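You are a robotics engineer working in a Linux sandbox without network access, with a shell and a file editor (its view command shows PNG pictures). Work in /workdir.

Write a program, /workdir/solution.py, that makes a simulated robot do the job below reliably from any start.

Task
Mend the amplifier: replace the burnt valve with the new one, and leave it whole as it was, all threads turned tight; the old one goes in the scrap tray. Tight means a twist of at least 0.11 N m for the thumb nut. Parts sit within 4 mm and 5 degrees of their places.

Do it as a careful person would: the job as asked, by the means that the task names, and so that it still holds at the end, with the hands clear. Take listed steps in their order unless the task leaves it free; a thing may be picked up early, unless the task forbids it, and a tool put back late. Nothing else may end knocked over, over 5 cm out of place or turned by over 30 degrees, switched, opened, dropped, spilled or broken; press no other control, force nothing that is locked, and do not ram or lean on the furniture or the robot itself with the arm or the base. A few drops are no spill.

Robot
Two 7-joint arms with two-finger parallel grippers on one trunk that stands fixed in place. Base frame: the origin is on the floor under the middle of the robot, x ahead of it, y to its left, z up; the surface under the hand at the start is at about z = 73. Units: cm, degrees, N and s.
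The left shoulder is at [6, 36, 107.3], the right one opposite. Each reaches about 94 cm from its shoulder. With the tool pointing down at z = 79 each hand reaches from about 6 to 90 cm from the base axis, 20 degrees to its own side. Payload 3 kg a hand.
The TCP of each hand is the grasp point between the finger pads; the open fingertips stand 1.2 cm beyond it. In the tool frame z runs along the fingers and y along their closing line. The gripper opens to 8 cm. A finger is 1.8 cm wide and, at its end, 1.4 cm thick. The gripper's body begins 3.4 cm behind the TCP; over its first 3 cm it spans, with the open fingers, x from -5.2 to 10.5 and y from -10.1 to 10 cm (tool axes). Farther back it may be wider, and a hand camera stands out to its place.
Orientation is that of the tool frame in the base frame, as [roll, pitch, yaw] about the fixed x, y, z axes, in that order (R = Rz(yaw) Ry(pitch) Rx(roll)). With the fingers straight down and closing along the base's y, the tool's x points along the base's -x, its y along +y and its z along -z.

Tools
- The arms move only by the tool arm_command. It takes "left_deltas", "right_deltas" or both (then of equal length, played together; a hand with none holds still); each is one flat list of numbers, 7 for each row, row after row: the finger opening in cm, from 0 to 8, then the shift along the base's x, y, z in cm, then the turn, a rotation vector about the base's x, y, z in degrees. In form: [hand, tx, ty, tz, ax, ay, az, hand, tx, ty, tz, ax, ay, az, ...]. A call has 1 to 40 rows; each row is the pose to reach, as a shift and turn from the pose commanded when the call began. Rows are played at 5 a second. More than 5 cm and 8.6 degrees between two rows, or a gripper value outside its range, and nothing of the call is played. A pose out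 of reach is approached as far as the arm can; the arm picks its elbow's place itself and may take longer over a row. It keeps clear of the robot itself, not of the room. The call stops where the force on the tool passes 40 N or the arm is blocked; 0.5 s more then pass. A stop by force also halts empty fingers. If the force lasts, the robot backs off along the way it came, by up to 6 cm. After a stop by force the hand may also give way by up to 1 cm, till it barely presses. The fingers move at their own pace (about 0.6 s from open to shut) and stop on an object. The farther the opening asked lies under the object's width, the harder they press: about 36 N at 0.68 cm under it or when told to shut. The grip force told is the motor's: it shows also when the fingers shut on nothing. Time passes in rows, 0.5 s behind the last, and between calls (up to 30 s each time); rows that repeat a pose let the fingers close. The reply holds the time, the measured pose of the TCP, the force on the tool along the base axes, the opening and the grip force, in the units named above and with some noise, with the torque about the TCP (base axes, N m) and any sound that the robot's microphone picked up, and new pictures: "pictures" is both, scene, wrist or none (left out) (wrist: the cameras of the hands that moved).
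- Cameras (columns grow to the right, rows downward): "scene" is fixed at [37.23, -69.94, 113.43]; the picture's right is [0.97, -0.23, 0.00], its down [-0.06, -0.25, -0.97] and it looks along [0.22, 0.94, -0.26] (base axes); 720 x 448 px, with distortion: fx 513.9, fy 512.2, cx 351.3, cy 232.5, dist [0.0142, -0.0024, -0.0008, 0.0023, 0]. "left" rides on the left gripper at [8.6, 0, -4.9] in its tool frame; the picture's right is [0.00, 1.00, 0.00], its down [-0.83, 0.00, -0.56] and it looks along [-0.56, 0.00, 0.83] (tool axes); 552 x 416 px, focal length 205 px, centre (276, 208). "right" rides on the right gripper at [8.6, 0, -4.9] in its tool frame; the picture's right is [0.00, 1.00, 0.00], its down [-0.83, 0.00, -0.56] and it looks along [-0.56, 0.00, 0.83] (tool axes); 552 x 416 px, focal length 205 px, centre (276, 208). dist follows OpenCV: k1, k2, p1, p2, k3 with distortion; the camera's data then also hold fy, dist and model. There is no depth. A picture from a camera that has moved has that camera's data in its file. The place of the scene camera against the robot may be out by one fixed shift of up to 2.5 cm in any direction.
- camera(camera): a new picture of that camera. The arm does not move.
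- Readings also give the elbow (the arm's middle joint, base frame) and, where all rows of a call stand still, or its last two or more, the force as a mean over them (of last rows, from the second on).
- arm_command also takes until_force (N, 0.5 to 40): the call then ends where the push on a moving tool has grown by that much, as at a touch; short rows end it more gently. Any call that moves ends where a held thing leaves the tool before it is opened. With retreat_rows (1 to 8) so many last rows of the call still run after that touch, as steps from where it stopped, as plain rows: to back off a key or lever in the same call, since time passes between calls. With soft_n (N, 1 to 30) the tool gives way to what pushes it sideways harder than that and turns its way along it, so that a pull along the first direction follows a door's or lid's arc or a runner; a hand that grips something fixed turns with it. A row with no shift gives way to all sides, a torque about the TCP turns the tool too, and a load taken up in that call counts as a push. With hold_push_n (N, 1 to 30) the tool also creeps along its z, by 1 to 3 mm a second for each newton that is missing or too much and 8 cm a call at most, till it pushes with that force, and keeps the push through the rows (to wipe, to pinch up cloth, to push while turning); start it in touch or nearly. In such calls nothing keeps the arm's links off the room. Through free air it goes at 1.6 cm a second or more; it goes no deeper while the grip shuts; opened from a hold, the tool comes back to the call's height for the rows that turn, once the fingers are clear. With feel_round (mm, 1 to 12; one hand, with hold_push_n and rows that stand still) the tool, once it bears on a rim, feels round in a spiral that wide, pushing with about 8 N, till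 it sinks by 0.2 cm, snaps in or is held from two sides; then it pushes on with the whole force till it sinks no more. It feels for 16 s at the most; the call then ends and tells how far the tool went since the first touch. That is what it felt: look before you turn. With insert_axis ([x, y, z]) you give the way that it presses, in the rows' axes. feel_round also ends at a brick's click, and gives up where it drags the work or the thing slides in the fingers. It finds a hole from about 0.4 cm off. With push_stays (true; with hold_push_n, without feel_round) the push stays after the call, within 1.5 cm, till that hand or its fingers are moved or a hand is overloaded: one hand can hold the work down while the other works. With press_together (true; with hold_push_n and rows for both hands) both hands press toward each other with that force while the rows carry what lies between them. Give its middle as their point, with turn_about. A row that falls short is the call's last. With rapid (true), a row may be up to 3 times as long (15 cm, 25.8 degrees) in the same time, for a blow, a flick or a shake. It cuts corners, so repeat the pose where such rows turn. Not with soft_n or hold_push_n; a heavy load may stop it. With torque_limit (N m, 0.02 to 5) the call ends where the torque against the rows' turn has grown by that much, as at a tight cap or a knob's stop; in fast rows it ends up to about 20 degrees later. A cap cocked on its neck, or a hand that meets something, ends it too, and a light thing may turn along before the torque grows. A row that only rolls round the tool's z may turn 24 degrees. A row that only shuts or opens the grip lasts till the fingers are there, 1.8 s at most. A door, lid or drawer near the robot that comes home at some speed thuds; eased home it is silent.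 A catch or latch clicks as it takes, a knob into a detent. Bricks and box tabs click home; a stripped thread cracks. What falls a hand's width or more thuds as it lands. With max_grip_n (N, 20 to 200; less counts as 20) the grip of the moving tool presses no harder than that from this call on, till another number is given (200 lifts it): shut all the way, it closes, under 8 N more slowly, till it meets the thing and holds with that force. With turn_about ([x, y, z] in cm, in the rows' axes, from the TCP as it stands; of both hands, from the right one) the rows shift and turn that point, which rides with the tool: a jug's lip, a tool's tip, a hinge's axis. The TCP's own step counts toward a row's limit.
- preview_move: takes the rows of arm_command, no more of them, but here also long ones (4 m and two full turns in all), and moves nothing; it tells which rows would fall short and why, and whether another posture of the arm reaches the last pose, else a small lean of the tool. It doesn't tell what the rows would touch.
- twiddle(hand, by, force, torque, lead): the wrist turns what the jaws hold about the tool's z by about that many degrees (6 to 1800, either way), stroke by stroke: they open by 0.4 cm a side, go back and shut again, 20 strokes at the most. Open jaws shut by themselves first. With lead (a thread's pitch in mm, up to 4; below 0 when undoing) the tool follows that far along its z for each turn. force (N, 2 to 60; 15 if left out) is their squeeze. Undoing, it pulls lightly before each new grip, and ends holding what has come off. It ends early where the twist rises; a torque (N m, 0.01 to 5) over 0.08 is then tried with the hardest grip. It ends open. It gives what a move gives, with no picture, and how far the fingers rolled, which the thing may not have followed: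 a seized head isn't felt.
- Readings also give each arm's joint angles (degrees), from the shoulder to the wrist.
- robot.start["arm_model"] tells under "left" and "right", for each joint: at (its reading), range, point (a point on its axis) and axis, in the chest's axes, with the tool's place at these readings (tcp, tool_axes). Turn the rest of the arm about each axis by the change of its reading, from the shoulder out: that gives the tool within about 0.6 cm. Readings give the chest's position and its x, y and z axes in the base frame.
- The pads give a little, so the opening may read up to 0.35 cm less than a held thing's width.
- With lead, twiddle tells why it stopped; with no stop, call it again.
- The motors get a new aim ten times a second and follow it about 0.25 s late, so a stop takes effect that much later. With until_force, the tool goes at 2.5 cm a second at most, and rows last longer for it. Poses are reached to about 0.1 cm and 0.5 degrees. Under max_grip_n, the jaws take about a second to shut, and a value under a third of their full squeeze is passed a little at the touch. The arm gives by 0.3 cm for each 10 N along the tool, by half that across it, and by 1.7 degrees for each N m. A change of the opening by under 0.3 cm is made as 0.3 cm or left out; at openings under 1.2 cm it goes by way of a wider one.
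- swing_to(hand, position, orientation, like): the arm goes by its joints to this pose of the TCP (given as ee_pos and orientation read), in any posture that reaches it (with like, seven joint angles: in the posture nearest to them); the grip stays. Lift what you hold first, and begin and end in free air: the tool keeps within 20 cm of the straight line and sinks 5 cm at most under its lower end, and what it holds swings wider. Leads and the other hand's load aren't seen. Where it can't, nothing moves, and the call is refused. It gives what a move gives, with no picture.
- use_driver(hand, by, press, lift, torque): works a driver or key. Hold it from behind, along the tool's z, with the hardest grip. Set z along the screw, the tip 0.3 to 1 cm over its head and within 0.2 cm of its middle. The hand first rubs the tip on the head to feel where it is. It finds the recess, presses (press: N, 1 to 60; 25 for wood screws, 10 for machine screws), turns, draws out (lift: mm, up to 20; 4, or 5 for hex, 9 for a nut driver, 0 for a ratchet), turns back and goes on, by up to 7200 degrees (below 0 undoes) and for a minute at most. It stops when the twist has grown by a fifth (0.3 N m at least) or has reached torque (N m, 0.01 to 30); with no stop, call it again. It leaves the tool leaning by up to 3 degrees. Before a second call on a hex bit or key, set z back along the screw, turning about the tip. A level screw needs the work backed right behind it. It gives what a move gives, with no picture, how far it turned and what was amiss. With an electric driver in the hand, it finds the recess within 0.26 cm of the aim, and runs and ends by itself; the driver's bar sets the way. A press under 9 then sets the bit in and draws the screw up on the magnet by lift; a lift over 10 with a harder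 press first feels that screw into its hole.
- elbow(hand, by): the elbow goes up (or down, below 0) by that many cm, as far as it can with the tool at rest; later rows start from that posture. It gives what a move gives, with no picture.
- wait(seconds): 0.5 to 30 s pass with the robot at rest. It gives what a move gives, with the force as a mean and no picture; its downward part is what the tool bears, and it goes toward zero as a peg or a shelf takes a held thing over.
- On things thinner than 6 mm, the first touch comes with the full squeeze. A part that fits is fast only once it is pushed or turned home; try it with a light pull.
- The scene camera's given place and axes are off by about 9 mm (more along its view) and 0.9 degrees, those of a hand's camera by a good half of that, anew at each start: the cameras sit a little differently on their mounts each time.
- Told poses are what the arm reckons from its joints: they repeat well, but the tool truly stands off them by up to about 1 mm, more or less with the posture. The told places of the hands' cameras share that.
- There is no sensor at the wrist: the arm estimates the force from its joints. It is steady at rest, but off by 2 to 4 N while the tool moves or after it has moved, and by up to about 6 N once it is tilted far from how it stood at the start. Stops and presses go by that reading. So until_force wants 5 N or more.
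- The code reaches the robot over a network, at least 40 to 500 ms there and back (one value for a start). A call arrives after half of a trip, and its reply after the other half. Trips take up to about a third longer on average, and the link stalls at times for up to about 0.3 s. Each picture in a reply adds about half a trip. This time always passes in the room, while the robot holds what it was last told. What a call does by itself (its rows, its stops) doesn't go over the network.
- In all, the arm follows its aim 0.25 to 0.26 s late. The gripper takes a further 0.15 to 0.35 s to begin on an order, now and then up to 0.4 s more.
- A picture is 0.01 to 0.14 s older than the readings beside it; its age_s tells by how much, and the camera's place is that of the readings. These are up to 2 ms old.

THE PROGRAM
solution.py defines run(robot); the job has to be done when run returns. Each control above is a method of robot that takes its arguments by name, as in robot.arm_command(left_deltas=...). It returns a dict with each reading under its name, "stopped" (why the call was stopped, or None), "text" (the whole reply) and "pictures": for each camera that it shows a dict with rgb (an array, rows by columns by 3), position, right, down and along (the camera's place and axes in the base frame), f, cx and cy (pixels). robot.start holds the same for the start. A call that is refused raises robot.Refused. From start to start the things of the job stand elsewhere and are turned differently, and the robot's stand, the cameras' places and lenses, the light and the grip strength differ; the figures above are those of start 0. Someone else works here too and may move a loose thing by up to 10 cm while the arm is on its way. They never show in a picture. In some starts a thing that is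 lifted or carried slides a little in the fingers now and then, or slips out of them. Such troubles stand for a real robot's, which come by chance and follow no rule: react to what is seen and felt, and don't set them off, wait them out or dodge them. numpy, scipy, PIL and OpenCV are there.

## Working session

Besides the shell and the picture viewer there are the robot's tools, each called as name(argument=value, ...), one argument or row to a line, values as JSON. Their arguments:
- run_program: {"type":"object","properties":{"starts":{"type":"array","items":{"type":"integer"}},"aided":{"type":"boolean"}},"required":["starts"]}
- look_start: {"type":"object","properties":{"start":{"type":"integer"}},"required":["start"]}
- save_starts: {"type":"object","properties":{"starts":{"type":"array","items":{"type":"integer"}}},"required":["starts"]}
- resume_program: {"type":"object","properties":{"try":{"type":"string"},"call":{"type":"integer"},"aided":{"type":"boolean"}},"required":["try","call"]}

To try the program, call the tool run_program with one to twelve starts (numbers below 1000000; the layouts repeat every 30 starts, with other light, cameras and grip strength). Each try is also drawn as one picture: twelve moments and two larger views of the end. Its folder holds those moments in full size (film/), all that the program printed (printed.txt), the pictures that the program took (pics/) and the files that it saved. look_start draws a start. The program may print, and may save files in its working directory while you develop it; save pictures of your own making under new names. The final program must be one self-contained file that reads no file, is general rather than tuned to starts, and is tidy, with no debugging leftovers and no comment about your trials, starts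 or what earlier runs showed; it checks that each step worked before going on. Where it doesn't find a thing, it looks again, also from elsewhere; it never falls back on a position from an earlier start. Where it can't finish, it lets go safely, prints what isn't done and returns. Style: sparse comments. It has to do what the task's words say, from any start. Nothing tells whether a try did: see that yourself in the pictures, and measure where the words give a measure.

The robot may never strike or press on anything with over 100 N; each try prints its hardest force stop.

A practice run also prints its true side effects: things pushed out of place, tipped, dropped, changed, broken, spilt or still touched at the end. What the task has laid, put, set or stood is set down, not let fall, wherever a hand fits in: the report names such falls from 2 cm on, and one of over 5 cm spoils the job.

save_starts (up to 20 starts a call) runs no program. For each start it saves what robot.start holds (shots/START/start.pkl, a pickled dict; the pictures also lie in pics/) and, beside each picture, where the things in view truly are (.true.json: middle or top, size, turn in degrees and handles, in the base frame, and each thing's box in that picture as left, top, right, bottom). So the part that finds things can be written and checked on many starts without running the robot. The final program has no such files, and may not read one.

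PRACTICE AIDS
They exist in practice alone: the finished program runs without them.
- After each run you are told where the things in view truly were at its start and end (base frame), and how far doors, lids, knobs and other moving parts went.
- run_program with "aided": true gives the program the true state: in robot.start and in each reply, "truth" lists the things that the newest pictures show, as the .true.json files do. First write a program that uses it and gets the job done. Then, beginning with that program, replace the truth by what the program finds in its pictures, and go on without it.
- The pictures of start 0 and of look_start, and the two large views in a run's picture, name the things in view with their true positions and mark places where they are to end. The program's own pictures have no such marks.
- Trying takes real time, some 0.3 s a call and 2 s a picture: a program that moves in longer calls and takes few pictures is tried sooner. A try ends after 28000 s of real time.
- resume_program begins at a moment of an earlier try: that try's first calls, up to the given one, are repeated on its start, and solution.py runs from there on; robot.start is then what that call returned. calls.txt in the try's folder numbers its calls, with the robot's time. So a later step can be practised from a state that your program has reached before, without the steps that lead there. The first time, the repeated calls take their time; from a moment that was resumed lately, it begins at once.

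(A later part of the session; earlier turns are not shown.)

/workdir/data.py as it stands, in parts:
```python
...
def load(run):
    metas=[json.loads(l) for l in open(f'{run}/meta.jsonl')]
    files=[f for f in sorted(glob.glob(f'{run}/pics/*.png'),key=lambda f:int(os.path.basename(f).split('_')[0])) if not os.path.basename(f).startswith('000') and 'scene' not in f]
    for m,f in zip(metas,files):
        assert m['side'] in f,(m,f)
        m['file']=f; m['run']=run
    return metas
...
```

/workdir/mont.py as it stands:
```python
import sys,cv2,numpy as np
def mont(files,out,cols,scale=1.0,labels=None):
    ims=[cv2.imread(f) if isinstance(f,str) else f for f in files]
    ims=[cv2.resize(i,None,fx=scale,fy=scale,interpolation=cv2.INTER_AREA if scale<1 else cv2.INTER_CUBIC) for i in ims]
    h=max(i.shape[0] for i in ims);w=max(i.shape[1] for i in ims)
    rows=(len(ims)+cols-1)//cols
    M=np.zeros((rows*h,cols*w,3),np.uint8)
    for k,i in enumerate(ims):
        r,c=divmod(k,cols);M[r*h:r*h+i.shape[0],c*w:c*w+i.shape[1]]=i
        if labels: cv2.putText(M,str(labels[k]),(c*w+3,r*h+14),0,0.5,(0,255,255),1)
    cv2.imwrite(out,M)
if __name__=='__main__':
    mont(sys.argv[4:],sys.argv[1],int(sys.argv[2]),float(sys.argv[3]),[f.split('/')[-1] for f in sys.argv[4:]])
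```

```bash
cd /workdir && cat src/arm.py src/dev.py rs.py b.sh
```

```text
# The arms

class Arm:
    def __init__(self, robot, side):
        self.robot, self.side = robot, side
        self.sign = 1 if side == "left" else -1
        self.shoulder = np.array([6, 36 * self.sign])
        self.mount, self.amp, self.load, self.sounds = np.zeros(6), None, None, ""
        self.read(robot.start, anew=True)
        self.opening = min(self.gap, 8.0)

    def read(self, reply, anew=False):
        self.pos = np.array(reply[self.side + "_ee_pos"], float)
        self.rot = Rotation.from_euler("xyz", reply[self.side + "_orientation"], degrees=True).as_matrix()
        self.gap, self.roll = reply[self.side + "_finger_gap"], reply[self.side + "_joint angles"][6]
        self.sounds += "".join(line for line in reply["text"].splitlines() if line.startswith("heard"))
        if anew:
            self.aim, self.aim_rot = self.pos, self.rot
        return reply

    @property
    def pose(self):
        return frame(self.pos, self.rot)

    def bearing(self, pos):
        return heading(pos[:2] - self.shoulder)

    def facing(self, pos, roll):
        """The upright hand whose last joint stands at about this angle."""
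        return upright(self.bearing(pos) + self.sign * roll)

    def strain(self, pos, rot):
        """How awkward a pose is: about 1 where the arm no longer reaches it."""
        roll = wrap(self.sign * (heading(rot[:, 1]) - 90 - self.bearing(pos)) + 45) - 45
        reach = apart(pos - 20 * rot[:, 2], self.shoulder)
        return (0.1 * max(0, roll - 100, -170 - roll) + 0.001 * abs(roll + 30)
                + 0.2 * max(0, reach - 76) + 0.02 * max(0, 42 - reach))

    def ranked(self, grasps, pose_of, obstacles):
        """The grasps in order of the room they leave and of their ease."""
        def cost(grasp):
            pose = pose_of(grasp)
            room = clearance(obstacles, carry(pose, hand(grasp.opening)))
            return grasp.cost + self.strain(*split(pose)) + (room < 0.1) - min(room, 0.7)
        return sorted(grasps, key=cost)

    def deltas(self, poses):
        rows = []
        for opening, pos, rot in poses:
            turn = Rotation.from_matrix(rot @ self.aim_rot.T).as_rotvec(degrees=True)
            rows += [float(x) for x in (opening, *(pos - self.aim), *turn)]
        return {self.side + "_deltas": rows}

    def reaches(self, pos, rot):
        rows = self.path(level(pos, ABOVE), rot, 4.0)[::-2][::-1] + [(self.opening, pos, rot)]
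        return "short" not in self.robot.preview_move(**self.deltas(rows))["text"]

    def play(self, poses, **options):
        reply = self.robot.arm_command(**self.deltas(poses), pictures="none", **options)
        self.opening, self.aim, self.aim_rot = poses[-1]
        self.read(reply, anew=bool(reply["stopped"]) or "hold_push_n" in options)
        if self.load and (self.gap < self.load.grasp.width - 0.6 or "left the" in (reply["stopped"] or "")):
            part, self.load = self.load.part, None
            part.near = self.pos
            raise Setback(f"the {part.name} slipped out of the fingers")
        return reply

    def path(self, pos, rot, step):
        """Rows to a pose, rolling the way that keeps the wrist within its range."""
        rel = self.aim_rot.T @ rot
        quat = Rotation.from_matrix(rel).as_quat()
        roll = np.degrees(2 * np.arctan2(quat[2], quat[3]))
        wrist = self.roll - self.sign * (self.bearing(pos) - self.bearing(self.pos))
        roll = min(roll + 360.0 * np.arange(-2, 3), key=lambda r: abs(wrist - self.sign * r + 45) + 0.1 * abs(r))
        swing = Rotation.from_matrix(rel @ spin(UP, -roll)).as_rotvec()
        shift, tilt = pos - self.aim, np.degrees(norm(swing))
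        per_row = 20 if tilt < 0.01 and norm(shift) < 0.001 else 8
        n = max(1, int(np.ceil(max(norm(shift) / step, np.hypot(tilt, roll) / per_row))))
        return [(self.opening, self.aim + shift * t,
                 self.aim_rot @ Rotation.from_rotvec(swing * t).as_matrix() @ spin(UP, roll * t))
                for t in np.arange(1, n + 1) / n]

    def move(self, pos, rot=None, step=None, **options):
        """Go straight to a pose; tells whether something stopped it."""
        step = step or (2.5 if self.load else 4.0)
        rows = self.path(np.array(pos, float), self.aim_rot if rot is None else rot, step)
        rows.append(rows[-1])
        return any(self.play(rows[k:k + 40], **options)["stopped"] for k in range(0, len(rows), 40))

    def go(self, pos, rot=None, step=None):
        """A move through free air, which has to arrive."""
        if self.move(pos, rot, step) or differ(self.pose, frame(self.aim, self.aim_rot), 0.8, 4):
            self.aim, self.aim_rot = self.pos, self.rot
            raise Setback(f"the {self.side} hand did not get where it was sent")

    def rise(self):
        """Up till the hand and its load clear everything on the bench."""
        z = ABOVE
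        if self.load:
            z = max(z, 91.8 - self.load.lowest(self.aim_rot))
        if self.aim[2] < z - 0.2:
            self.go(level(self.aim, z), step=2.0 if self.load else 3.0)
        return z

    def travel(self, pos, rot, opening=None):
        over = max(self.rise(), pos[2])
        if opening and not self.load:
            self.opening = opening
        self.go(level(pos, over), rot)
        if pos[2] < over:
            self.go(pos)

    def hover(self, place):
        """Bring the camera over a place, as far as the arm reaches."""
        out = level(place + 5 * X, 0) - level(self.shoulder, 0)
        self.travel(level(self.shoulder, 97) + out * np.clip(norm(out), 40, 75) / norm(out), upright(0), 8.0)

    def trim(self):
        """Take out the sideways error that a move has left."""
        error = level(self.aim - self.pos, 0)
        if norm(error) > 0.05:
            self.go(self.aim + error)

    def touch(self, z, force=7.0, step=0.25):
        """Sink to z or to the first touch; gives the height of the touch, or None."""
        return self.pos[2] if self.move(level(self.aim, z), step=step, until_force=force) else None

    def reach_down(self, z):
        touched = self.touch(z, step=0.45)
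        if touched is not None and touched > z + 0.25:
            raise Setback("the fingers met something on their way down")

    def grip(self, load):
        self.play([(max(0.0, load.grasp.width - 1.3), self.aim, self.aim_rot)] * 3)
        if abs(self.gap - load.grasp.width) > 0.3:
            self.release(load.grasp.opening)
            raise Setback(f"the fingers did not get hold of the {load.part.name}")
        self.load = load

    def release(self, opening):
        self.load = None
        self.play([(opening, self.aim, self.aim_rot)] * 2)

    def strokes(self, count, way, axis):
        """Turn a nut off (way 1) or on (way -1) in wide wrist strokes that follow its thread."""
        rolls = np.linspace(-130, 100, 11)[::way * self.sign]
        heights = np.clip(self.aim[2] + way * 0.051 * np.linspace(0, count, 10 * count + 1), 90.3, 90.82)
        for k in range(count):
            zs = heights[10 * k:10 * k + 11]
            rows = [(1.1 if way > 0 else 1.45, level(axis, z), self.facing(axis, q)) for z, q in zip(zs, rolls)]
            rows.append(rows[-1])
            if k < count - 1:
                rows += [(2.8, level(axis, zs[-1]), self.facing(axis, q)) for q in (*rolls[::-1], rolls[0])]
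            if self.play(rows)["stopped"]:
                raise Setback("the hand was stopped while turning a nut")

    def stroke_start(self, way, axis):
        return self.facing(axis, -130 if way * self.sign > 0 else 100)

    def look(self):
        return View(self.robot.camera(camera=self.side)["pictures"][self.side], self.mount)

    def rest(self):
        pos = np.array([45, 46.0 * self.sign, 108])
        if norm(self.aim - pos) < 1:
            return
        try:
            self.travel(pos, upright(0), 8.0)
        except Setback:
            self.read(self.robot.swing_to(hand=self.side, position=list(pos), orientation=[180, 0, 180],
                                          like=[10, 0, 0, 110, 0, 70, 10]), anew=True)


# ---- development logging ----
import json, time, traceback, builtins, pickle, sys
LOG = open('log.txt', 'w'); META = open('meta.jsonl', 'w')
class D: t = 0.0; n = 0; truth = []; calls = 0; job = None; pv = 0; step = -1
def log(*a): builtins.print(f'{D.t:6.0f} c{D.calls}', *a, file=LOG, flush=True)
def print(*a): log('PRINT', *a); builtins.print(f'{D.t:.0f}', *a)
def r1(x, k=2): return np.round(np.array(x, float), k).tolist()
def tru(name, p):
    name = {'new valve': 'valve'}.get(name, name)
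    T = [t for t in D.truth if t['name'] == name and 'centre' in t]
    return min(T, key=lambda t: norm(np.array(t['centre']) - p)) if T else None
class Spy:
    def __init__(s, robot): s.r = robot; s.start = robot.start; s.Refused = robot.Refused
    def __getattr__(s, name):
        def call(**k):
            D.calls += 1
            try: r = getattr(s.r, name)(**k)
            except s.Refused as e: log('REFUSED', name, str(e)[:200]); raise
            D.t = r.get('time_s', D.t)
            side = k.get('hand') or ('left' if 'left_deltas' in k else 'right')
            heard = [l for l in r['text'].split('\n') if l.startswith('heard')]
            if heard: log('  ', heard)
            if r.get('stopped'): log('   stop', side, r.get(side + '_ee_pos'), r['stopped'][r['stopped'].find(':') + 2:][:70])
            if name == 'twiddle': log('   twiddle', r['text'][r['text'].find('fingers rolled'):].replace('\n', '; ')[:150], r[side + '_ee_pos'])
            if name == 'preview_move' and (D.pv < 2 or 'short' in r['text']): D.pv += 1; log('   preview', r['text'][:400].replace('\n', '; '), sorted(r) if D.pv == 1 else '')
            if name in ('swing_to',): log('   ', name, k)
            if name == 'camera':
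                D.n += 1; D.truth = r.get('truth', [])
                A = getattr(D.job, k['camera'], None)
                if A:
                    f = sys._getframe(1); tag = []
                    while f and len(tag) < 3:
                        if f.f_code.co_name not in ('look', 'w', 'call'): tag.append(f.f_code.co_name)
                        f = f.f_back
                    builtins.print(json.dumps(dict(n=D.n, call=D.calls, tag='<'.join(tag), side=A.side, pos=A.pos.tolist(), rot=A.rot.tolist(), gap=A.gap, mount=A.mount.tolist(),
                        amp=A.amp and [*A.amp.xy, A.amp.yaw], load=A.load and A.load.part.name, lpose=A.load and A.load.pose.tolist(), fitted=[p.fitted for p in D.job.nuts + [D.job.cage]], truth=D.truth)), file=META, flush=True)
            return r
        return call
def wrap_fn(cls, name, after=None, before=None):
    old = getattr(cls, name)
    def w(self, *a, **k):
        if before: before(self, *a, **k)
        out = old(self, *a, **k)
        if after: after(self, out, *a, **k)
        return out
    setattr(cls, name, w)
def lname(look): return next((k for k, v in globals().items() if v is look), '?')
def said(name, seen):
    if not seen: return 'none'
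    t = tru(name, seen.pos)
    s = f'{lname(seen.look)} {r1(seen.pos)} yaw {seen.place.yaw:.1f} share {seen.share:.2f}'
    return s + (f" | err {r1(seen.pos[:2] - t['centre'][:2])} z {t['centre'][2]} yaw {t['yaw']} tilt {t['tilt']}" if t else '')
NAMES = dict(CAGE='valve cage', DAMPER='valve damper', TRAY='scrap tray', VALVE='valve', BURNT='burnt valve')
def parts(j): return j.nuts + [j.cage, j.damper, j.burnt, j.valve, j.tray]
def pl(p): return p and [*map(float, p.xy), p.yaw]
def state(j):
    S = dict(call=D.calls, step=D.step, socket=j.socket, arms=[[A.mount.tolist(), pl(A.amp), A.opening] for A in (j.left, j.right)],
             parts=[[p.fitted, None if p.near is None else list(map(float, p.near)), pl(p.berth), float(p.yaw)] for p in parts(j)])
    with open('state.jsonl', 'a') as f: f.write(json.dumps(S) + '\n')
def restore(j, S):
    P = lambda x: x and Place(x, x[2])
    j.socket = S['socket']; D.step = S['step'] - 1
    for A, (m, a, o) in zip((j.left, j.right), S['arms']): A.mount, A.amp, A.opening = np.array(m), P(a), o
    for p, (f, n, b, y) in zip(parts(j), S['parts']): p.fitted, p.near, p.berth, p.yaw = f, n and np.array(n), P(b), y
    steps = j.steps()[S['step']:]; j.steps = lambda: steps
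def at_step(j, step, *w):
    D.step += 1; log('STEP', D.step, *[getattr(x, 'name', getattr(x, 'side', '')) for x in w]); state(j)
wrap_fn(Job, 'attempt', before=at_step)
wrap_fn(Job, 'settle', after=lambda j, o: state(j))
wrap_fn(Job, 'calibrate', after=lambda j, o, A: log('  mount', r1(A.mount), 'amp', r1([*A.amp.xy, A.amp.yaw]), (tru('valve cage', 0) or {}).get('centre')))
wrap_fn(Job, 'find', after=lambda j, o, p: log(f'  #{D.n} find', o[0].side, said(p.name, o[2])))
wrap_fn(Job, 'inspect', after=lambda j, o, *a: log(f'  #{D.n} inspect', [L is o.look for L in RESTING_NUTS].index(True), said('thumb nut', o)))
wrap_fn(Job, 'free_place', after=lambda j, o, A, l: log(f'  #{D.n} berth', r1(o.xy, 1), o.yaw))
wrap_fn(Sighting, 'again', after=lambda s, o, v: log(f'  #{D.n} again', said(NAMES.get(lname(s.look), 'thumb nut'), o)))
def after_hold(j, o, A):
    l = A.load
    if not l or not l.look.slack: return
    t = tru(l.part.name, A.pos); s = l.last_seen
    ang = lambda P: round(float(np.degrees(np.arctan2(P[0, 2], -P[2, 2]))), 1)
    log(f'  #{D.n} hold', 'SLID' if o else '', 'pose', r1(l.pose[:3, 3]), ang(l.pose), 'now', D.held is not None and (r1((inv(A.pose) @ D.held)[:3, 3]), ang(inv(A.pose) @ D.held)),
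        *(['| true', r1(A.rot.T @ (t['centre'] - A.pos)), 'tilt', t['tilt']] if t else []))
wrap_fn(Look, 'held', after=lambda s, o, v, p: setattr(D, 'held', o))
wrap_fn(Job, 'check_hold', after=after_hold)
wrap_fn(Arm, 'grip', after=lambda A, o, l: log('  grip', A.side, l.part.name, A.gap, r1(A.pos), 'handy' if l.grasp.handy else (r1(l.grasp.pose[:3, 3], 1), l.grasp.tip)))
_search = search
def search(view, marks, *a, **k):
    out = _search(view, marks, *a, **k)
    f = sys._getframe(1).f_code.co_name
    if f in ('check_amp', 'rough_amp'): log(f'  #{D.n}', f, r1(out[0].xy - a[0][:2]), round(out[0].yaw, 1), 'alike', round(out[1], 2))
    return out
_run = run
def run(robot):
    init = Job.__init__
    def new(self, r):
        D.job = self; init(self, r)
        if 'STATE' in globals(): restore(self, STATE)
    Job.__init__ = new
    try: (globals().get('experiment') or _run)(Spy(robot))
    except Exception: log(traceback.format_exc()); builtins.print(traceback.format_exc()[-600:])
    log('END', 'cpu', round(time.process_time()))
# python3 rs.py RUN CALL [extra.py] -> builds dev solution resuming from the logged state at that call
import sys,json,os
S=[s for s in map(json.loads,open(f'runs/{sys.argv[1]}/state.jsonl')) if s['call']==int(sys.argv[2])][-1]
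open('v/state.py','w').write('\nSTATE = '+repr(S)+'\n'+(open(sys.argv[3]).read() if len(sys.argv)>3 else ''))
os.system('./b.sh dev v/state.py')
#!/bin/sh
# ./b.sh -> final ; ./b.sh dev [extra.py] -> with logging
cd /workdir; cat src/core.py src/room.py src/see.py src/things.py src/arm.py src/job.py > solution.py
if [ "$1" = dev ]; then cat src/dev.py $2 >> solution.py; fi
python3 -m py_compile solution.py && wc -l solution.py
```

```bash
cd /workdir && ./b.sh dev
```

```text
1405 solution.py
```

run_program(
  starts=[0,1,19,10],
  aided=true,
)

```text
start 0: the program ran to its end; ended at 628 s after 297 calls; force stops 0; side effects: none; picture: runs/018_start0/film.png
truly, at the start (base frame, cm): valve cage middle [58.6, 9.0, 85.5], turned -90.0 degrees; valve middle [58.6, 10.2, 83.3], turned -90.0 degrees; valve middle [45.6, -5.2, 74.5], turned 46.0 degrees; thumb nut middle [55.8, 17.8, 89.5], turned -90.0 degrees; thumb nut middle [61.4, 17.8, 89.5], turned -90.0 degrees; thumb nut middle [55.8, 0.2, 89.5], turned -90.0 degrees; thumb nut middle [61.4, 0.2, 89.5], turned -90.0 degrees; burnt valve middle [58.6, 4.4, 83.3], turned -90.0 degrees; scrap top [68.3, -14.0, 73.4], turned -90.0 degrees; scrap tray middle [68.3, -14.0, 74.6], turned -90.0 degrees; valve holder middle [55.3, -12.5, 73.9], turned -90.0 degrees; tailpiece middle [71.3, -28.0, 73.7], turned -93.0 degrees; covered pickup middle [56.8, -27.3, 74.2], turned -94.0 degrees; valve amp middle [61.1, 9.0, 81.4], turned -90.0 degrees; guitar bridge middle [70.8, -34.5, 73.6], turned -86.0 degrees; open-coil pickup middle [56.8, -34.5, 74.2], turned -87.0 degrees
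truly, at the end (base frame, cm): valve damper middle [42.5, 38.9, 73.7], turned 0.0 degrees; valve cage middle [57.7, 38.0, 79.3], turned -90.0 degrees; valve middle [58.6, 10.2, 83.3], turned -90.0 degrees; valve middle [45.6, -5.2, 74.5], turned 46.0 degrees; thumb nut middle [42.5, 22.7, 73.6], turned 169.0 degrees; thumb nut middle [42.6, 28.2, 73.6], turned 146.0 degrees; thumb nut middle [41.0, 1.5, 73.6], turned 151.0 degrees; thumb nut middle [42.5, 7.1, 73.6], turned 98.0 degrees; burnt valve middle [68.7, -13.9, 74.9], turned 0.0 degrees; scrap top [68.4, -14.0, 73.4], turned -90.0 degrees; saddle box middle [52.1, 55.0, 73.8], turned -94.0 degrees; open-coil pickup middle [56.8, -34.5, 74.2], turned -87.0 degrees; jack box middle [59.7, 54.8, 73.9], turned -87.0 degrees; pick tin middle [52.3, 64.5, 73.8], turned -85.0 degrees; covered pickup middle [56.8, -27.3, 74.2], turned -94.0 degrees; guitar body middle [65.7, -63.0, 77.0], turned -90.0 degrees
truly, parts that move: brown parts box right side turns from 90 (shut) to 0 (open) degrees: 0 at the start, 0 to 0 on the way, 0 at the end; brown parts box right front ear turns from 90 (shut) to 0 (open) degrees: -0 at the start, -0 to -0 on the way, -0 at the end
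549 Setback: the burnt valve is not seen in the tray
564 Setback: the burnt valve is no longer where it was seen
578 Setback: the burnt valve is no longer where it was seen
591 Setback: the burnt valve is no longer where it was seen
605 Setback: the burnt valve is no longer where it was seen
619 Setback: the burnt valve is no longer where it was seen
628 Not done: put the burnt valve in the scrap tray; plug the new valve in; put the damper back; put the cage back; turn a thumb nut tight; turn a thumb nut tight; turn a thumb nut tight; turn a thumb nut tight

start 1: the program ran to its end; ended at 622 s after 292 calls; force stops 0; side effects: none; picture: runs/018_start1/film.png
truly, at the start (base frame, cm): valve cage middle [63.6, 19.0, 85.5], turned -90.0 degrees; valve middle [63.6, 20.2, 83.3], turned -90.0 degrees; valve middle [47.7, -4.8, 74.6], turned 177.0 degrees; thumb nut middle [60.8, 27.8, 89.5], turned -90.0 degrees; thumb nut middle [66.4, 27.8, 89.5], turned -90.0 degrees; thumb nut middle [60.8, 10.2, 89.5], turned -90.0 degrees; thumb nut middle [66.4, 10.2, 89.5], turned -90.0 degrees; burnt valve middle [63.6, 14.4, 83.3], turned -90.0 degrees; scrap top [73.3, -4.0, 73.4], turned -90.0 degrees; valve holder middle [60.3, -2.5, 73.9], turned -90.0 degrees
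truly, at the end (base frame, cm): valve damper middle [47.5, 48.9, 73.7], turned 0.0 degrees; valve cage middle [62.5, 48.0, 79.3], turned -90.0 degrees; valve middle [63.6, 20.2, 83.3], turned -90.0 degrees; valve middle [47.7, -4.8, 74.6], turned 177.0 degrees; burnt valve middle [46.5, 5.6, 74.5], turned -89.0 degrees; scrap top [73.3, -4.0, 73.4], turned -90.0 degrees; guitar body middle [70.7, -53.0, 77.0], turned -90.0 degrees; open-coil pickup middle [61.8, -24.5, 74.2], turned -87.0 degrees
truly, parts that move: brown parts box right back ear turns from 90 (shut) to 0 (open) degrees: 0 at the start, 0 to 0 on the way, 0 at the end; brown parts box right side turns from 90 (shut) to 0 (open) degrees: 0 at the start, 0 to 0 on the way, 0 at the end; brown parts box right front ear turns from 90 (shut) to 0 (open) degrees: -0 at the start, -0 to -0 on the way, -0 at the end
534 Setback: the scrap tray is no longer where it was seen
561 Setback: the burnt valve is no longer where it was seen
573 Setback: the burnt valve is no longer where it was seen
586 Setback: the burnt valve is no longer where it was seen
598 Setback: the burnt valve is no longer where it was seen
611 Setback: the burnt valve is no longer where it was seen
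622 Not done: put the burnt valve in the scrap tray; plug the new valve in; put the damper back; put the cage back; turn a thumb nut tight; turn a thumb nut tight; turn a thumb nut tight; turn a thumb nut tight

start 19: the program ran to its end; ended at 722 s after 348 calls; force stops 0; side effects: none; picture: runs/018_start19/film.png
truly, at the start (base frame, cm): valve cage middle [58.6, -1.0, 85.5], turned -90.0 degrees; valve middle [58.6, 0.2, 83.3], turned -90.0 degrees; valve middle [66.2, -23.6, 74.5], turned 61.0 degrees; thumb nut middle [55.8, 7.8, 89.5], turned -90.0 degrees; thumb nut middle [61.4, 7.8, 89.5], turned -90.0 degrees; thumb nut middle [55.8, -9.8, 89.5], turned -90.0 degrees; thumb nut middle [61.4, -9.8, 89.5], turned -90.0 degrees; burnt valve middle [58.6, -5.6, 83.3], turned -90.0 degrees; scrap top [46.2, -11.8, 73.4], turned 89.0 degrees; valve holder middle [61.1, -27.2, 73.9], turned -109.0 degrees; covered pickup middle [56.8, -37.3, 74.2], turned -94.0 degrees; open-coil pickup middle [56.8, -44.5, 74.2], turned -87.0 degrees; valve amp middle [61.2, -1.0, 81.4], turned -90.0 degrees; tailpiece middle [71.3, -38.0, 73.7], turned -93.0 degrees
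truly, at the end (base frame, cm): valve damper middle [42.5, 28.9, 73.7], turned 0.0 degrees; valve cage middle [57.7, 28.0, 79.3], turned -90.0 degrees; valve middle [58.6, 0.2, 83.3], turned -90.0 degrees; valve middle [66.2, -23.6, 74.5], turned 61.0 degrees; thumb nut middle [42.6, 12.7, 73.6], turned 162.0 degrees; thumb nut middle [42.6, 18.3, 73.6], turned 140.0 degrees; thumb nut middle [45.6, 2.1, 73.6], turned 75.0 degrees; thumb nut middle [41.1, -1.4, 73.6], turned 170.0 degrees; burnt valve middle [46.1, -12.9, 74.9], turned -1.0 degrees; scrap top [45.9, -11.9, 73.4], turned 88.0 degrees; saddle box middle [52.1, 45.0, 73.8], turned -94.0 degrees; open-coil pickup middle [56.8, -44.5, 74.2], turned -87.0 degrees; pick tin middle [52.3, 54.5, 73.8], turned -85.0 degrees; covered pickup middle [56.8, -37.3, 74.2], turned -94.0 degrees; brown parts box right side middle [44.9, 63.9, 73.1], turned to 0.0 degrees (shut 90.0, open 0.0); brown parts box right front ear middle [35.4, 63.9, 73.1], turned to -0.0 degrees (shut 90.0, open 0.0)
truly, parts that move: brown parts box right side turns from 90 (shut) to 0 (open) degrees: 0 at the start, 0 to 0 on the way, 0 at the end; brown parts box right front ear turns from 90 (shut) to 0 (open) degrees: -0 at the start, -0 to -0 on the way, -0 at the end
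216 Setback: the thumb nut slipped out of the fingers
484 Setback: the valve cage slipped out of the fingers
628 Setback: the burnt valve is not seen in the tray
641 Setback: the burnt valve is no longer where it was seen
656 Setback: the burnt valve is no longer where it was seen
672 Setback: the burnt valve is no longer where it was seen
696 Setback: the burnt valve is no longer where it was seen
712 Setback: the burnt valve is no longer where it was seen
722 Not done: put the burnt valve in the scrap tray; plug the new valve in; put the damper back; put the cage back; turn a thumb nut tight; turn a thumb nut tight; turn a thumb nut tight; turn a thumb nut tight

start 10: the program ran to its end; ended at 631 s after 290 calls; force stops 0; side effects: none; picture: runs/018_start10/film.png
truly, at the start (base frame, cm): valve damper middle [68.6, -2.7, 87.3], turned -90.0 degrees; valve cage middle [68.6, -1.0, 85.5], turned -90.0 degrees; valve middle [68.6, 0.2, 83.3], turned -90.0 degrees; valve middle [58.6, -19.1, 74.5], turned -177.0 degrees; thumb nut middle [65.8, 7.8, 89.5], turned -90.0 degrees; thumb nut middle [71.4, 7.8, 89.5], turned -90.0 degrees; thumb nut middle [65.8, -9.8, 89.5], turned -90.0 degrees; thumb nut middle [71.4, -9.8, 89.5], turned -90.0 degrees; burnt valve middle [68.6, -5.6, 83.3], turned -90.0 degrees; scrap top [78.3, -24.0, 73.4], turned -90.0 degrees; valve holder middle [65.3, -22.5, 73.9], turned -90.0 degrees; valve amp middle [71.2, -1.0, 81.4], turned -90.0 degrees
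truly, at the end (base frame, cm): valve damper middle [52.6, 28.8, 73.7], turned 0.0 degrees; valve cage middle [67.7, 28.0, 79.3], turned -90.0 degrees; valve middle [68.6, 0.3, 83.3], turned -90.0 degrees; valve middle [58.6, -19.1, 74.5], turned -177.0 degrees; thumb nut middle [52.6, 12.6, 73.6], turned 100.0 degrees; thumb nut middle [52.6, 18.2, 73.6], turned 136.0 degrees; thumb nut middle [52.5, -8.5, 73.6], turned 135.0 degrees; thumb nut middle [52.5, -2.8, 73.6], turned 135.0 degrees; burnt valve middle [78.6, -24.0, 74.9], turned 1.0 degrees; scrap top [78.3, -24.0, 73.4], turned -90.0 degrees; saddle box middle [62.1, 45.0, 73.8], turned -94.0 degrees; brown parts box right front ear middle [45.4, 63.9, 73.1], turned to -0.0 degrees (shut 90.0, open 0.0); pick tin middle [62.3, 54.5, 73.8], turned -85.0 degrees; open-coil pickup middle [66.8, -44.5, 74.2], turned -87.0 degrees; brown parts box right side middle [54.9, 63.9, 73.1], turned to 0.0 degrees (shut 90.0, open 0.0); covered pickup middle [66.8, -37.3, 74.2], turned -94.0 degrees
truly, parts that move: brown parts box right front ear turns from 90 (shut) to 0 (open) degrees: -0 at the start, -0 to -0 on the way, -0 at the end; brown parts box right side turns from 90 (shut) to 0 (open) degrees: 0 at the start, 0 to 0 on the way, 0 at the end
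555 Setback: the burnt valve is not seen in the tray
568 Setback: the burnt valve is no longer where it was seen
581 Setback: the burnt valve is no longer where it was seen
594 Setback: the burnt valve is no longer where it was seen
607 Setback: the burnt valve is no longer where it was seen
620 Setback: the burnt valve is no longer where it was seen
631 Not done: put the burnt valve in the scrap tray; plug the new valve in; put the damper back; put the cage back; turn a thumb nut tight; turn a thumb nut tight; turn a thumb nut tight; turn a thumb nut tight
```

```bash
cd /workdir && tail -n 42 runs/018_start0/log.txt | cut -c1-220; echo; grep -n -A40 "cage slipped" runs/018_start19/log.txt | cut -c1-220 | head -60
```

```text
   434 c172   grip left valve cage 0.92 [58.63, 8.83, 91.44] handy
   434 c173   #38 hold  pose [0.0, 0.0, 2.5] 0.0 now ([0.02, 0.07, 2.38], -0.5) | true [0.16, -0.02, 5.94] tilt 0
   438 c176   #39 hold SLID pose [0.04, -0.03, 2.68] 0.5 now ([0.06, 0.04, 2.57], 0.0) | true [0.14, 0.05, 5.87] tilt 0
   447 c180    stop left [57.63, 37.76, 85.24] the force on the tool changed by as much as was asked; the commanded p
   450 c182 STEP 7 valve damper
   455 c185   #40 check_amp [-0.06, 0.0] -0.3 alike 0.76
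   456 c187   #41 find left DAMPER [58.52, 7.19, 88.0] yaw -90.0 share 0.94 | err [0.02, -0.11] z 87.3 yaw -90.0 tilt 0
   460 c191   #42 again DAMPER [58.49, 7.15, 88.0] yaw -90.1 share 0.97 | err [-0.01, -0.15] z 87.3 yaw -90.0 tilt 0
   462 c193   #43 again DAMPER [58.5, 7.19, 88.0] yaw -90.1 share 0.93 | err [-0.0, -0.11] z 87.3 yaw -90.0 tilt 0
   467 c196   grip left valve damper 3.93 [58.55, 7.18, 87.91] handy
   467 c197   #44 hold  pose [0.0, 0.0, -0.1] 0.0 now ([-0.03, 0.06, -0.11], 0.5) | true [0.12, 0.05, 0.61] tilt 0
   470 c200   #45 hold  pose [0.0, 0.0, -0.1] 0.0 now ([-0.04, 0.06, -0.04], 0.3) | true [0.11, -0.02, 0.63] tilt 0
   474 c203   #46 berth [42.6, 38.9] 0.0
   481 c206    stop left [42.65, 39.03, 74.37] the force on the tool changed by as much as was asked; the commanded p
   484 c208 STEP 8 burnt valve
   488 c211   #47 check_amp [-0.06, 0.0] -0.3 alike 0.76
   498 c216   grip left burnt valve 2.9 [58.52, 4.26, 85.52] ([0.0, 0.0, 6.6], 0.0)
   501 c217    ['heard: pop']
   516 c223   grip right burnt valve 3.06 [44.91, -0.0, 97.61] handy
   530 c230   #48 find right TRAY [68.31, -14.07, 76.2] yaw -89.6 share 0.84 | err [0.01, -0.07] z 74.6 yaw -90.0 tilt 0
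   536 c233   #49 again TRAY [68.38, -14.06, 76.2] yaw -90.5 share 0.35 | err [0.08, -0.06] z 74.6 yaw -90.0 tilt 0
   541 c234    stop right [68.39, -16.16, 74.93] the force on the tool changed by as much as was asked; the commanded p
   549 c239   #50 find right TRAY [68.35, -14.09, 76.2] yaw -89.6 share 1.00 | err [-0.05, -0.09] z 74.6 yaw -90.0 tilt 0
   549 c239 PRINT Setback: the burnt valve is not seen in the tray
   560 c248   #53 find right BURNT [56.97, -34.19, 74.55] yaw 180.2 share 0.44 | err [-11.73, -20.29] z 74.9 yaw 0.0 tilt 92
   564 c252   #54 again none
   564 c252 PRINT Setback: the burnt valve is no longer where it was seen
   574 c258   #55 find right BURNT [56.79, -35.07, 74.55] yaw 184.7 share 0.42 | err [-11.91, -21.17] z 74.9 yaw 0.0 tilt 92
   578 c262   #56 again none
   578 c262 PRINT Setback: the burnt valve is no longer where it was seen
   588 c268   #57 find right BURNT [56.82, -34.59, 74.55] yaw 173.6 share 0.37 | err [-11.88, -20.69] z 74.9 yaw 0.0 tilt 92
   591 c272   #58 again none
   591 c272 PRINT Setback: the burnt valve is no longer where it was seen
   600 c278   #59 find right BURNT [56.75, -35.09, 74.55] yaw 184.4 share 0.44 | err [-11.95, -21.19] z 74.9 yaw 0.0 tilt 92
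   605 c282   #60 again none
   605 c282 PRINT Setback: the burnt valve is no longer where it was seen
   614 c288   #61 find right BURNT [56.72, -34.17, 74.55] yaw 180.5 share 0.40 | err [-11.98, -20.27] z 74.9 yaw 0.0 tilt 92
   619 c292   #62 again none
   619 c292 PRINT Setback: the burnt valve is no longer where it was seen
   619 c292 STEP 9
   628 c297 PRINT Not done: put the burnt valve in the scrap tray; plug the new valve in; put the damper back; put the cage back; turn a thumb nut tight; turn a thumb nut tight; turn a thumb nut tight; turn a thumb nut t
   628 c297 END cpu 13

56:   484 c204 PRINT Setback: the valve cage slipped out of the fingers
57-   494 c210   #47 find left CAGE [58.57, -0.98, 88.9] yaw -90.5 share 0.61 | err [-0.03, -0.08] z 85.5 yaw -91.0 tilt 0
58-   497 c213   #48 again CAGE [58.65, -0.92, 88.9] yaw -90.5 share 0.90 | err [0.05, -0.02] z 85.5 yaw -91.0 tilt 0
59-   499 c215   #49 again CAGE [58.67, -0.93, 88.9] yaw -90.5 share 0.72 | err [0.07, -0.03] z 85.5 yaw -91.0 tilt 0
60-   503 c217   grip left valve cage 0.93 [58.71, -0.92, 91.39] handy
61-   503 c218   #50 hold  pose [0.0, 0.0, 2.5] 0.0 now ([-0.05, -0.01, 2.57], 0.1) | true [0.01, -0.01, 5.89] tilt 0
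62-   508 c221   #51 hold  pose [0.0, 0.0, 2.5] 0.0 now ([-0.0, -0.02, 2.55], 0.1) | true [-0.02, -0.06, 5.8] tilt 0
63-   517 c224    stop left [57.73, 28.04, 85.2] the force on the tool changed by as much as was asked; the commanded p
64-   520 c226 STEP 7 valve damper
65-   525 c229   #52 check_amp [-0.07, 0.0] 0.1 alike 0.7
66-   526 c231   #53 find left DAMPER [58.6, -2.71, 88.0] yaw -90.0 share 0.90 | err [-0.0, -0.01] z 87.3 yaw -90.0 tilt 0
67-   530 c235   #54 again DAMPER [58.58, -2.69, 88.0] yaw -90.3 share 0.92 | err [-0.02, 0.01] z 87.3 yaw -90.0 tilt 0
68-   532 c237   #55 again DAMPER [58.61, -2.69, 88.0] yaw -90.2 share 0.93 | err [0.01, 0.01] z 87.3 yaw -90.0 tilt 0
69-   537 c240   grip left valve damper 3.96 [58.57, -2.65, 87.9] handy
70-   537 c241   #56 hold  pose [0.0, 0.0, -0.1] 0.0 now ([-0.07, -0.01, -0.08], 0.0) | true [-0.05, -0.07, 0.6] tilt 0
71-   540 c244   #57 hold  pose [0.0, 0.0, -0.1] 0.0 now ([-0.12, -0.03, -0.08], 0.1) | true [-0.06, -0.03, 0.59] tilt 0
72-   544 c247   #58 berth [42.6, 29.0] 0.0
73-   552 c250    stop left [42.56, 28.95, 74.4] the force on the tool changed by as much as was asked; the commanded p
74-   555 c252 STEP 8 burnt valve
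75-   560 c255   #59 check_amp [-0.09, -0.04] 0.2 alike 0.71
76-   569 c259   grip left burnt valve 2.91 [58.57, -5.56, 85.55] ([0.0, 0.0, 6.6], 0.0)
77-   571 c260    ['heard: pop']
78-   586 c266   grip right burnt valve 3.09 [44.97, 0.05, 97.59] handy
79-   609 c279   #63 find right TRAY [46.18, -11.87, 76.2] yaw 88.9 share 1.00 | err [-0.02, -0.07] z 74.6 yaw 89.0 tilt 0
80-   615 c282   #64 again TRAY [46.17, -11.87, 76.2] yaw 89.2 share 0.36 | err [-0.03, -0.07] z 74.6 yaw 89.0 tilt 0
81-   628 c288   #65 find right TRAY [45.89, -11.97, 76.2] yaw 88.1 share 1.00 | err [-0.01, -0.07] z 74.6 yaw 88.0 tilt 0
82-   628 c288 PRINT Setback: the burnt valve is not seen in the tray
83-   635 c293   #66 find right BURNT [45.4, -12.81, 74.55] yaw 78.4 share 0.38 | err [-0.7, 0.09] z 74.9 yaw -1.0 tilt 92
84-   641 c297   #67 again none
85-   641 c297 PRINT Setback: the burnt valve is no longer where it was seen
86-   651 c303   #68 find right BURNT [46.59, -12.86, 74.55] yaw 97.2 share 0.46 | err [0.49, 0.04] z 74.9 yaw -1.0 tilt 92
87-   656 c307   #69 again none
88-   656 c307 PRINT Setback: the burnt valve is no longer where it was seen
89-   667 c313   #70 find right BURNT [46.56, -12.85, 74.55] yaw 97.1 share 0.38 | err [0.46, 0.05] z 74.9 yaw -1.0 tilt 92
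90-   672 c317   #71 again none
91-   672 c317 PRINT Setback: the burnt valve is no longer where it was seen
92-   691 c329   #75 find right BURNT [45.44, -12.86, 74.55] yaw 79.2 share 0.41 | err [-0.66, 0.04] z 74.9 yaw -1.0 tilt 92
93-   696 c333   #76 again none
94-   696 c333 PRINT Setback: the burnt valve is no longer where it was seen
95-   707 c339   #77 find right BURNT [46.6, -12.83, 74.55] yaw 97.2 share 0.43 | err [0.5, 0.07] z 74.9 yaw -1.0 tilt 92
96-   712 c343   #78 again none
```

```bash
cd /workdir && cat ev.py data.py; grep -m3 preview runs/018_start0/log.txt | cut -c1-900; ls runs/018_start0 runs/018_start0/pics | head -30
```

```text
import runpy,sys,time
from data import *
from mont import mont
G={}
exec(''.join(open(f'src/{f}.py').read() for f in ('core','room','see','things','arm','job')),G)
globals().update({k:v for k,v in G.items() if not k.startswith('__')})
def tr(m,name): return [t for t in m['truth'] if t['name']==name]
def view_of(m): return View(pic(m),np.array(m['mount']) if 'mount' in m else np.load(f"{m['run']}/mount_{m['side']}.npy"))
def draw(view,parts,centre,w=60,size=280,col=(0,0,255)):
    u=view.project(np.array(centre,float)); s=size/w
    im=cv2.warpAffine(view.picture['rgb'][...,::-1],np.array([[s,0,size/2-s*u[0]],[0,s,size/2-s*u[1]]]),(size,size),flags=cv2.INTER_CUBIC)
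    for p in parts:
        h=cv2.convexHull(np.float32((view.project(p)-u)*s+size/2)); cv2.polylines(im,[np.int32(h*16)],True,col,1,cv2.LINE_AA,4)
    return im
import json,glob,numpy as np,cv2,os
def load(run):
    metas=[json.loads(l) for l in open(f'{run}/meta.jsonl')]
    files=[f for f in sorted(glob.glob(f'{run}/pics/*.png'),key=lambda f:int(os.path.basename(f).split('_')[0])) if not os.path.basename(f).startswith('000') and 'scene' not in f]
    for m,f in zip(metas,files):
        assert m['side'] in f,(m,f)
        m['file']=f; m['run']=run
    return metas
def pic(m):
    P=json.load(open(m['file'].replace('.png','.json'))); P['rgb']=cv2.imread(m['file'])[...,::-1].copy(); return P
def show(run,ns,out='v/a.png',cols=3,scale=1.0):
    from mont import mont
    M={m['n']:m for m in load(run)}
    mont([M[n]['file'] for n in ns],out,cols,scale,[f"{n} {M[n]['tag']}" for n in ns])
if __name__=='__main__':
    import sys
    show('runs/'+sys.argv[1],[int(x) for x in sys.argv[4:]],cols=int(sys.argv[2]),scale=float(sys.argv[3]))
   116 c51    preview every row is in reach ['every row is in reach', 'pictures', 'stopped', 'text', 'truth']
   211 c83    preview every row is in reach 
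runs/018_start0:
calls.txt
film
film.png
log.txt
meta.jsonl
pics
printed.txt
solution.py
state.jsonl

runs/018_start0/pics:
000_left.json
000_left.png
000_right.json
000_right.png
000_scene.json
000_scene.png
004_left.json
004_left.png
006_left.json
006_left.png
008_left.json
008_left.png
011_left.json
011_left.png
013_left.json
013_left.png
015_left.json
015_left.png
```

```bash
cd /workdir && python3 -c "
from data import *
from mont import mont
F=[];L=[]
for run,ns in (('018_start0',[49,50,51]),('018_start19',[64,65,66])):
    M={m['n']:m for m in load('runs/'+run)}
    F+=[M[n]['file'] for n in ns]; L+=[f'{run} {n}' for n in ns]
mont(F,'v/a.png',3,1.0,L)
"; tail -n 32 runs/018_start1/log.txt | cut -c1-200
```

```text
   464 c193   #44 hold  pose [0.0, 0.0, -0.1] 0.0 now ([-0.1, 0.03, -0.03], 0.4) | true [0.05, 0.03, 0.62] tilt 0
   468 c196   #45 hold  pose [0.0, 0.0, -0.1] 0.0 now ([-0.13, 0.05, -0.07], 0.4) | true [0.04, 0.05, 0.62] tilt 0
   471 c199   #46 berth [47.6, 48.9] 0.0
   478 c202    stop left [47.62, 48.89, 74.41] the force on the tool changed by as much as was asked; the commanded p
   481 c204 STEP 8 burnt valve
   486 c207   #47 check_amp [-0.06, 0.08] -0.4 alike 0.77
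   496 c212   grip left burnt valve 2.91 [63.52, 14.35, 85.59] ([0.0, 0.0, 6.6], 0.0)
   498 c213    ['heard: pop']
   513 c219   grip right burnt valve 3.11 [44.93, 0.0, 97.58] handy
   527 c226   #48 find right TRAY [73.27, -4.13, 76.2] yaw -89.6 share 0.75 | err [-0.03, -0.13] z 74.6 yaw -90.0 tilt 0
   534 c229   #49 again none
   534 c229 PRINT Setback: the scrap tray is no longer where it was seen
   544 c235   #50 berth [46.5, 4.8] 0.0
   551 c238    stop right [44.41, 4.88, 74.45] the force on the tool changed by as much as was asked; the commanded p
   558 c243   #51 find right BURNT [46.69, 5.43, 74.55] yaw 361.0 share 0.71 | err [0.19, -0.17] z 74.5 yaw -89.0 tilt 92
   561 c247   #52 again none
   561 c247 PRINT Setback: the burnt valve is no longer where it was seen
   570 c253   #53 find right BURNT [46.66, 5.4, 74.55] yaw 1.3 share 0.62 | err [0.16, -0.2] z 74.5 yaw -89.0 tilt 92
   573 c257   #54 again none
   573 c257 PRINT Setback: the burnt valve is no longer where it was seen
   582 c263   #55 find right BURNT [46.67, 5.43, 74.55] yaw 0.6 share 0.68 | err [0.17, -0.17] z 74.5 yaw -89.0 tilt 92
   586 c267   #56 again none
   586 c267 PRINT Setback: the burnt valve is no longer where it was seen
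   595 c273   #57 find right BURNT [46.68, 5.42, 74.55] yaw 0.8 share 0.74 | err [0.18, -0.18] z 74.5 yaw -89.0 tilt 92
   598 c277   #58 again none
   598 c277 PRINT Setback: the burnt valve is no longer where it was seen
   607 c283   #59 find right BURNT [46.68, 5.45, 74.55] yaw 1.1 share 0.66 | err [0.18, -0.15] z 74.5 yaw -89.0 tilt 92
   611 c287   #60 again none
   611 c287 PRINT Setback: the burnt valve is no longer where it was seen
   611 c287 STEP 9
   622 c292 PRINT Not done: put the burnt valve in the scrap tray; plug the new valve in; put the damper back; put the cage back; turn a thumb nut tight; turn a thumb nut tight; turn a thumb nut tight
   622 c292 END cpu 14
```

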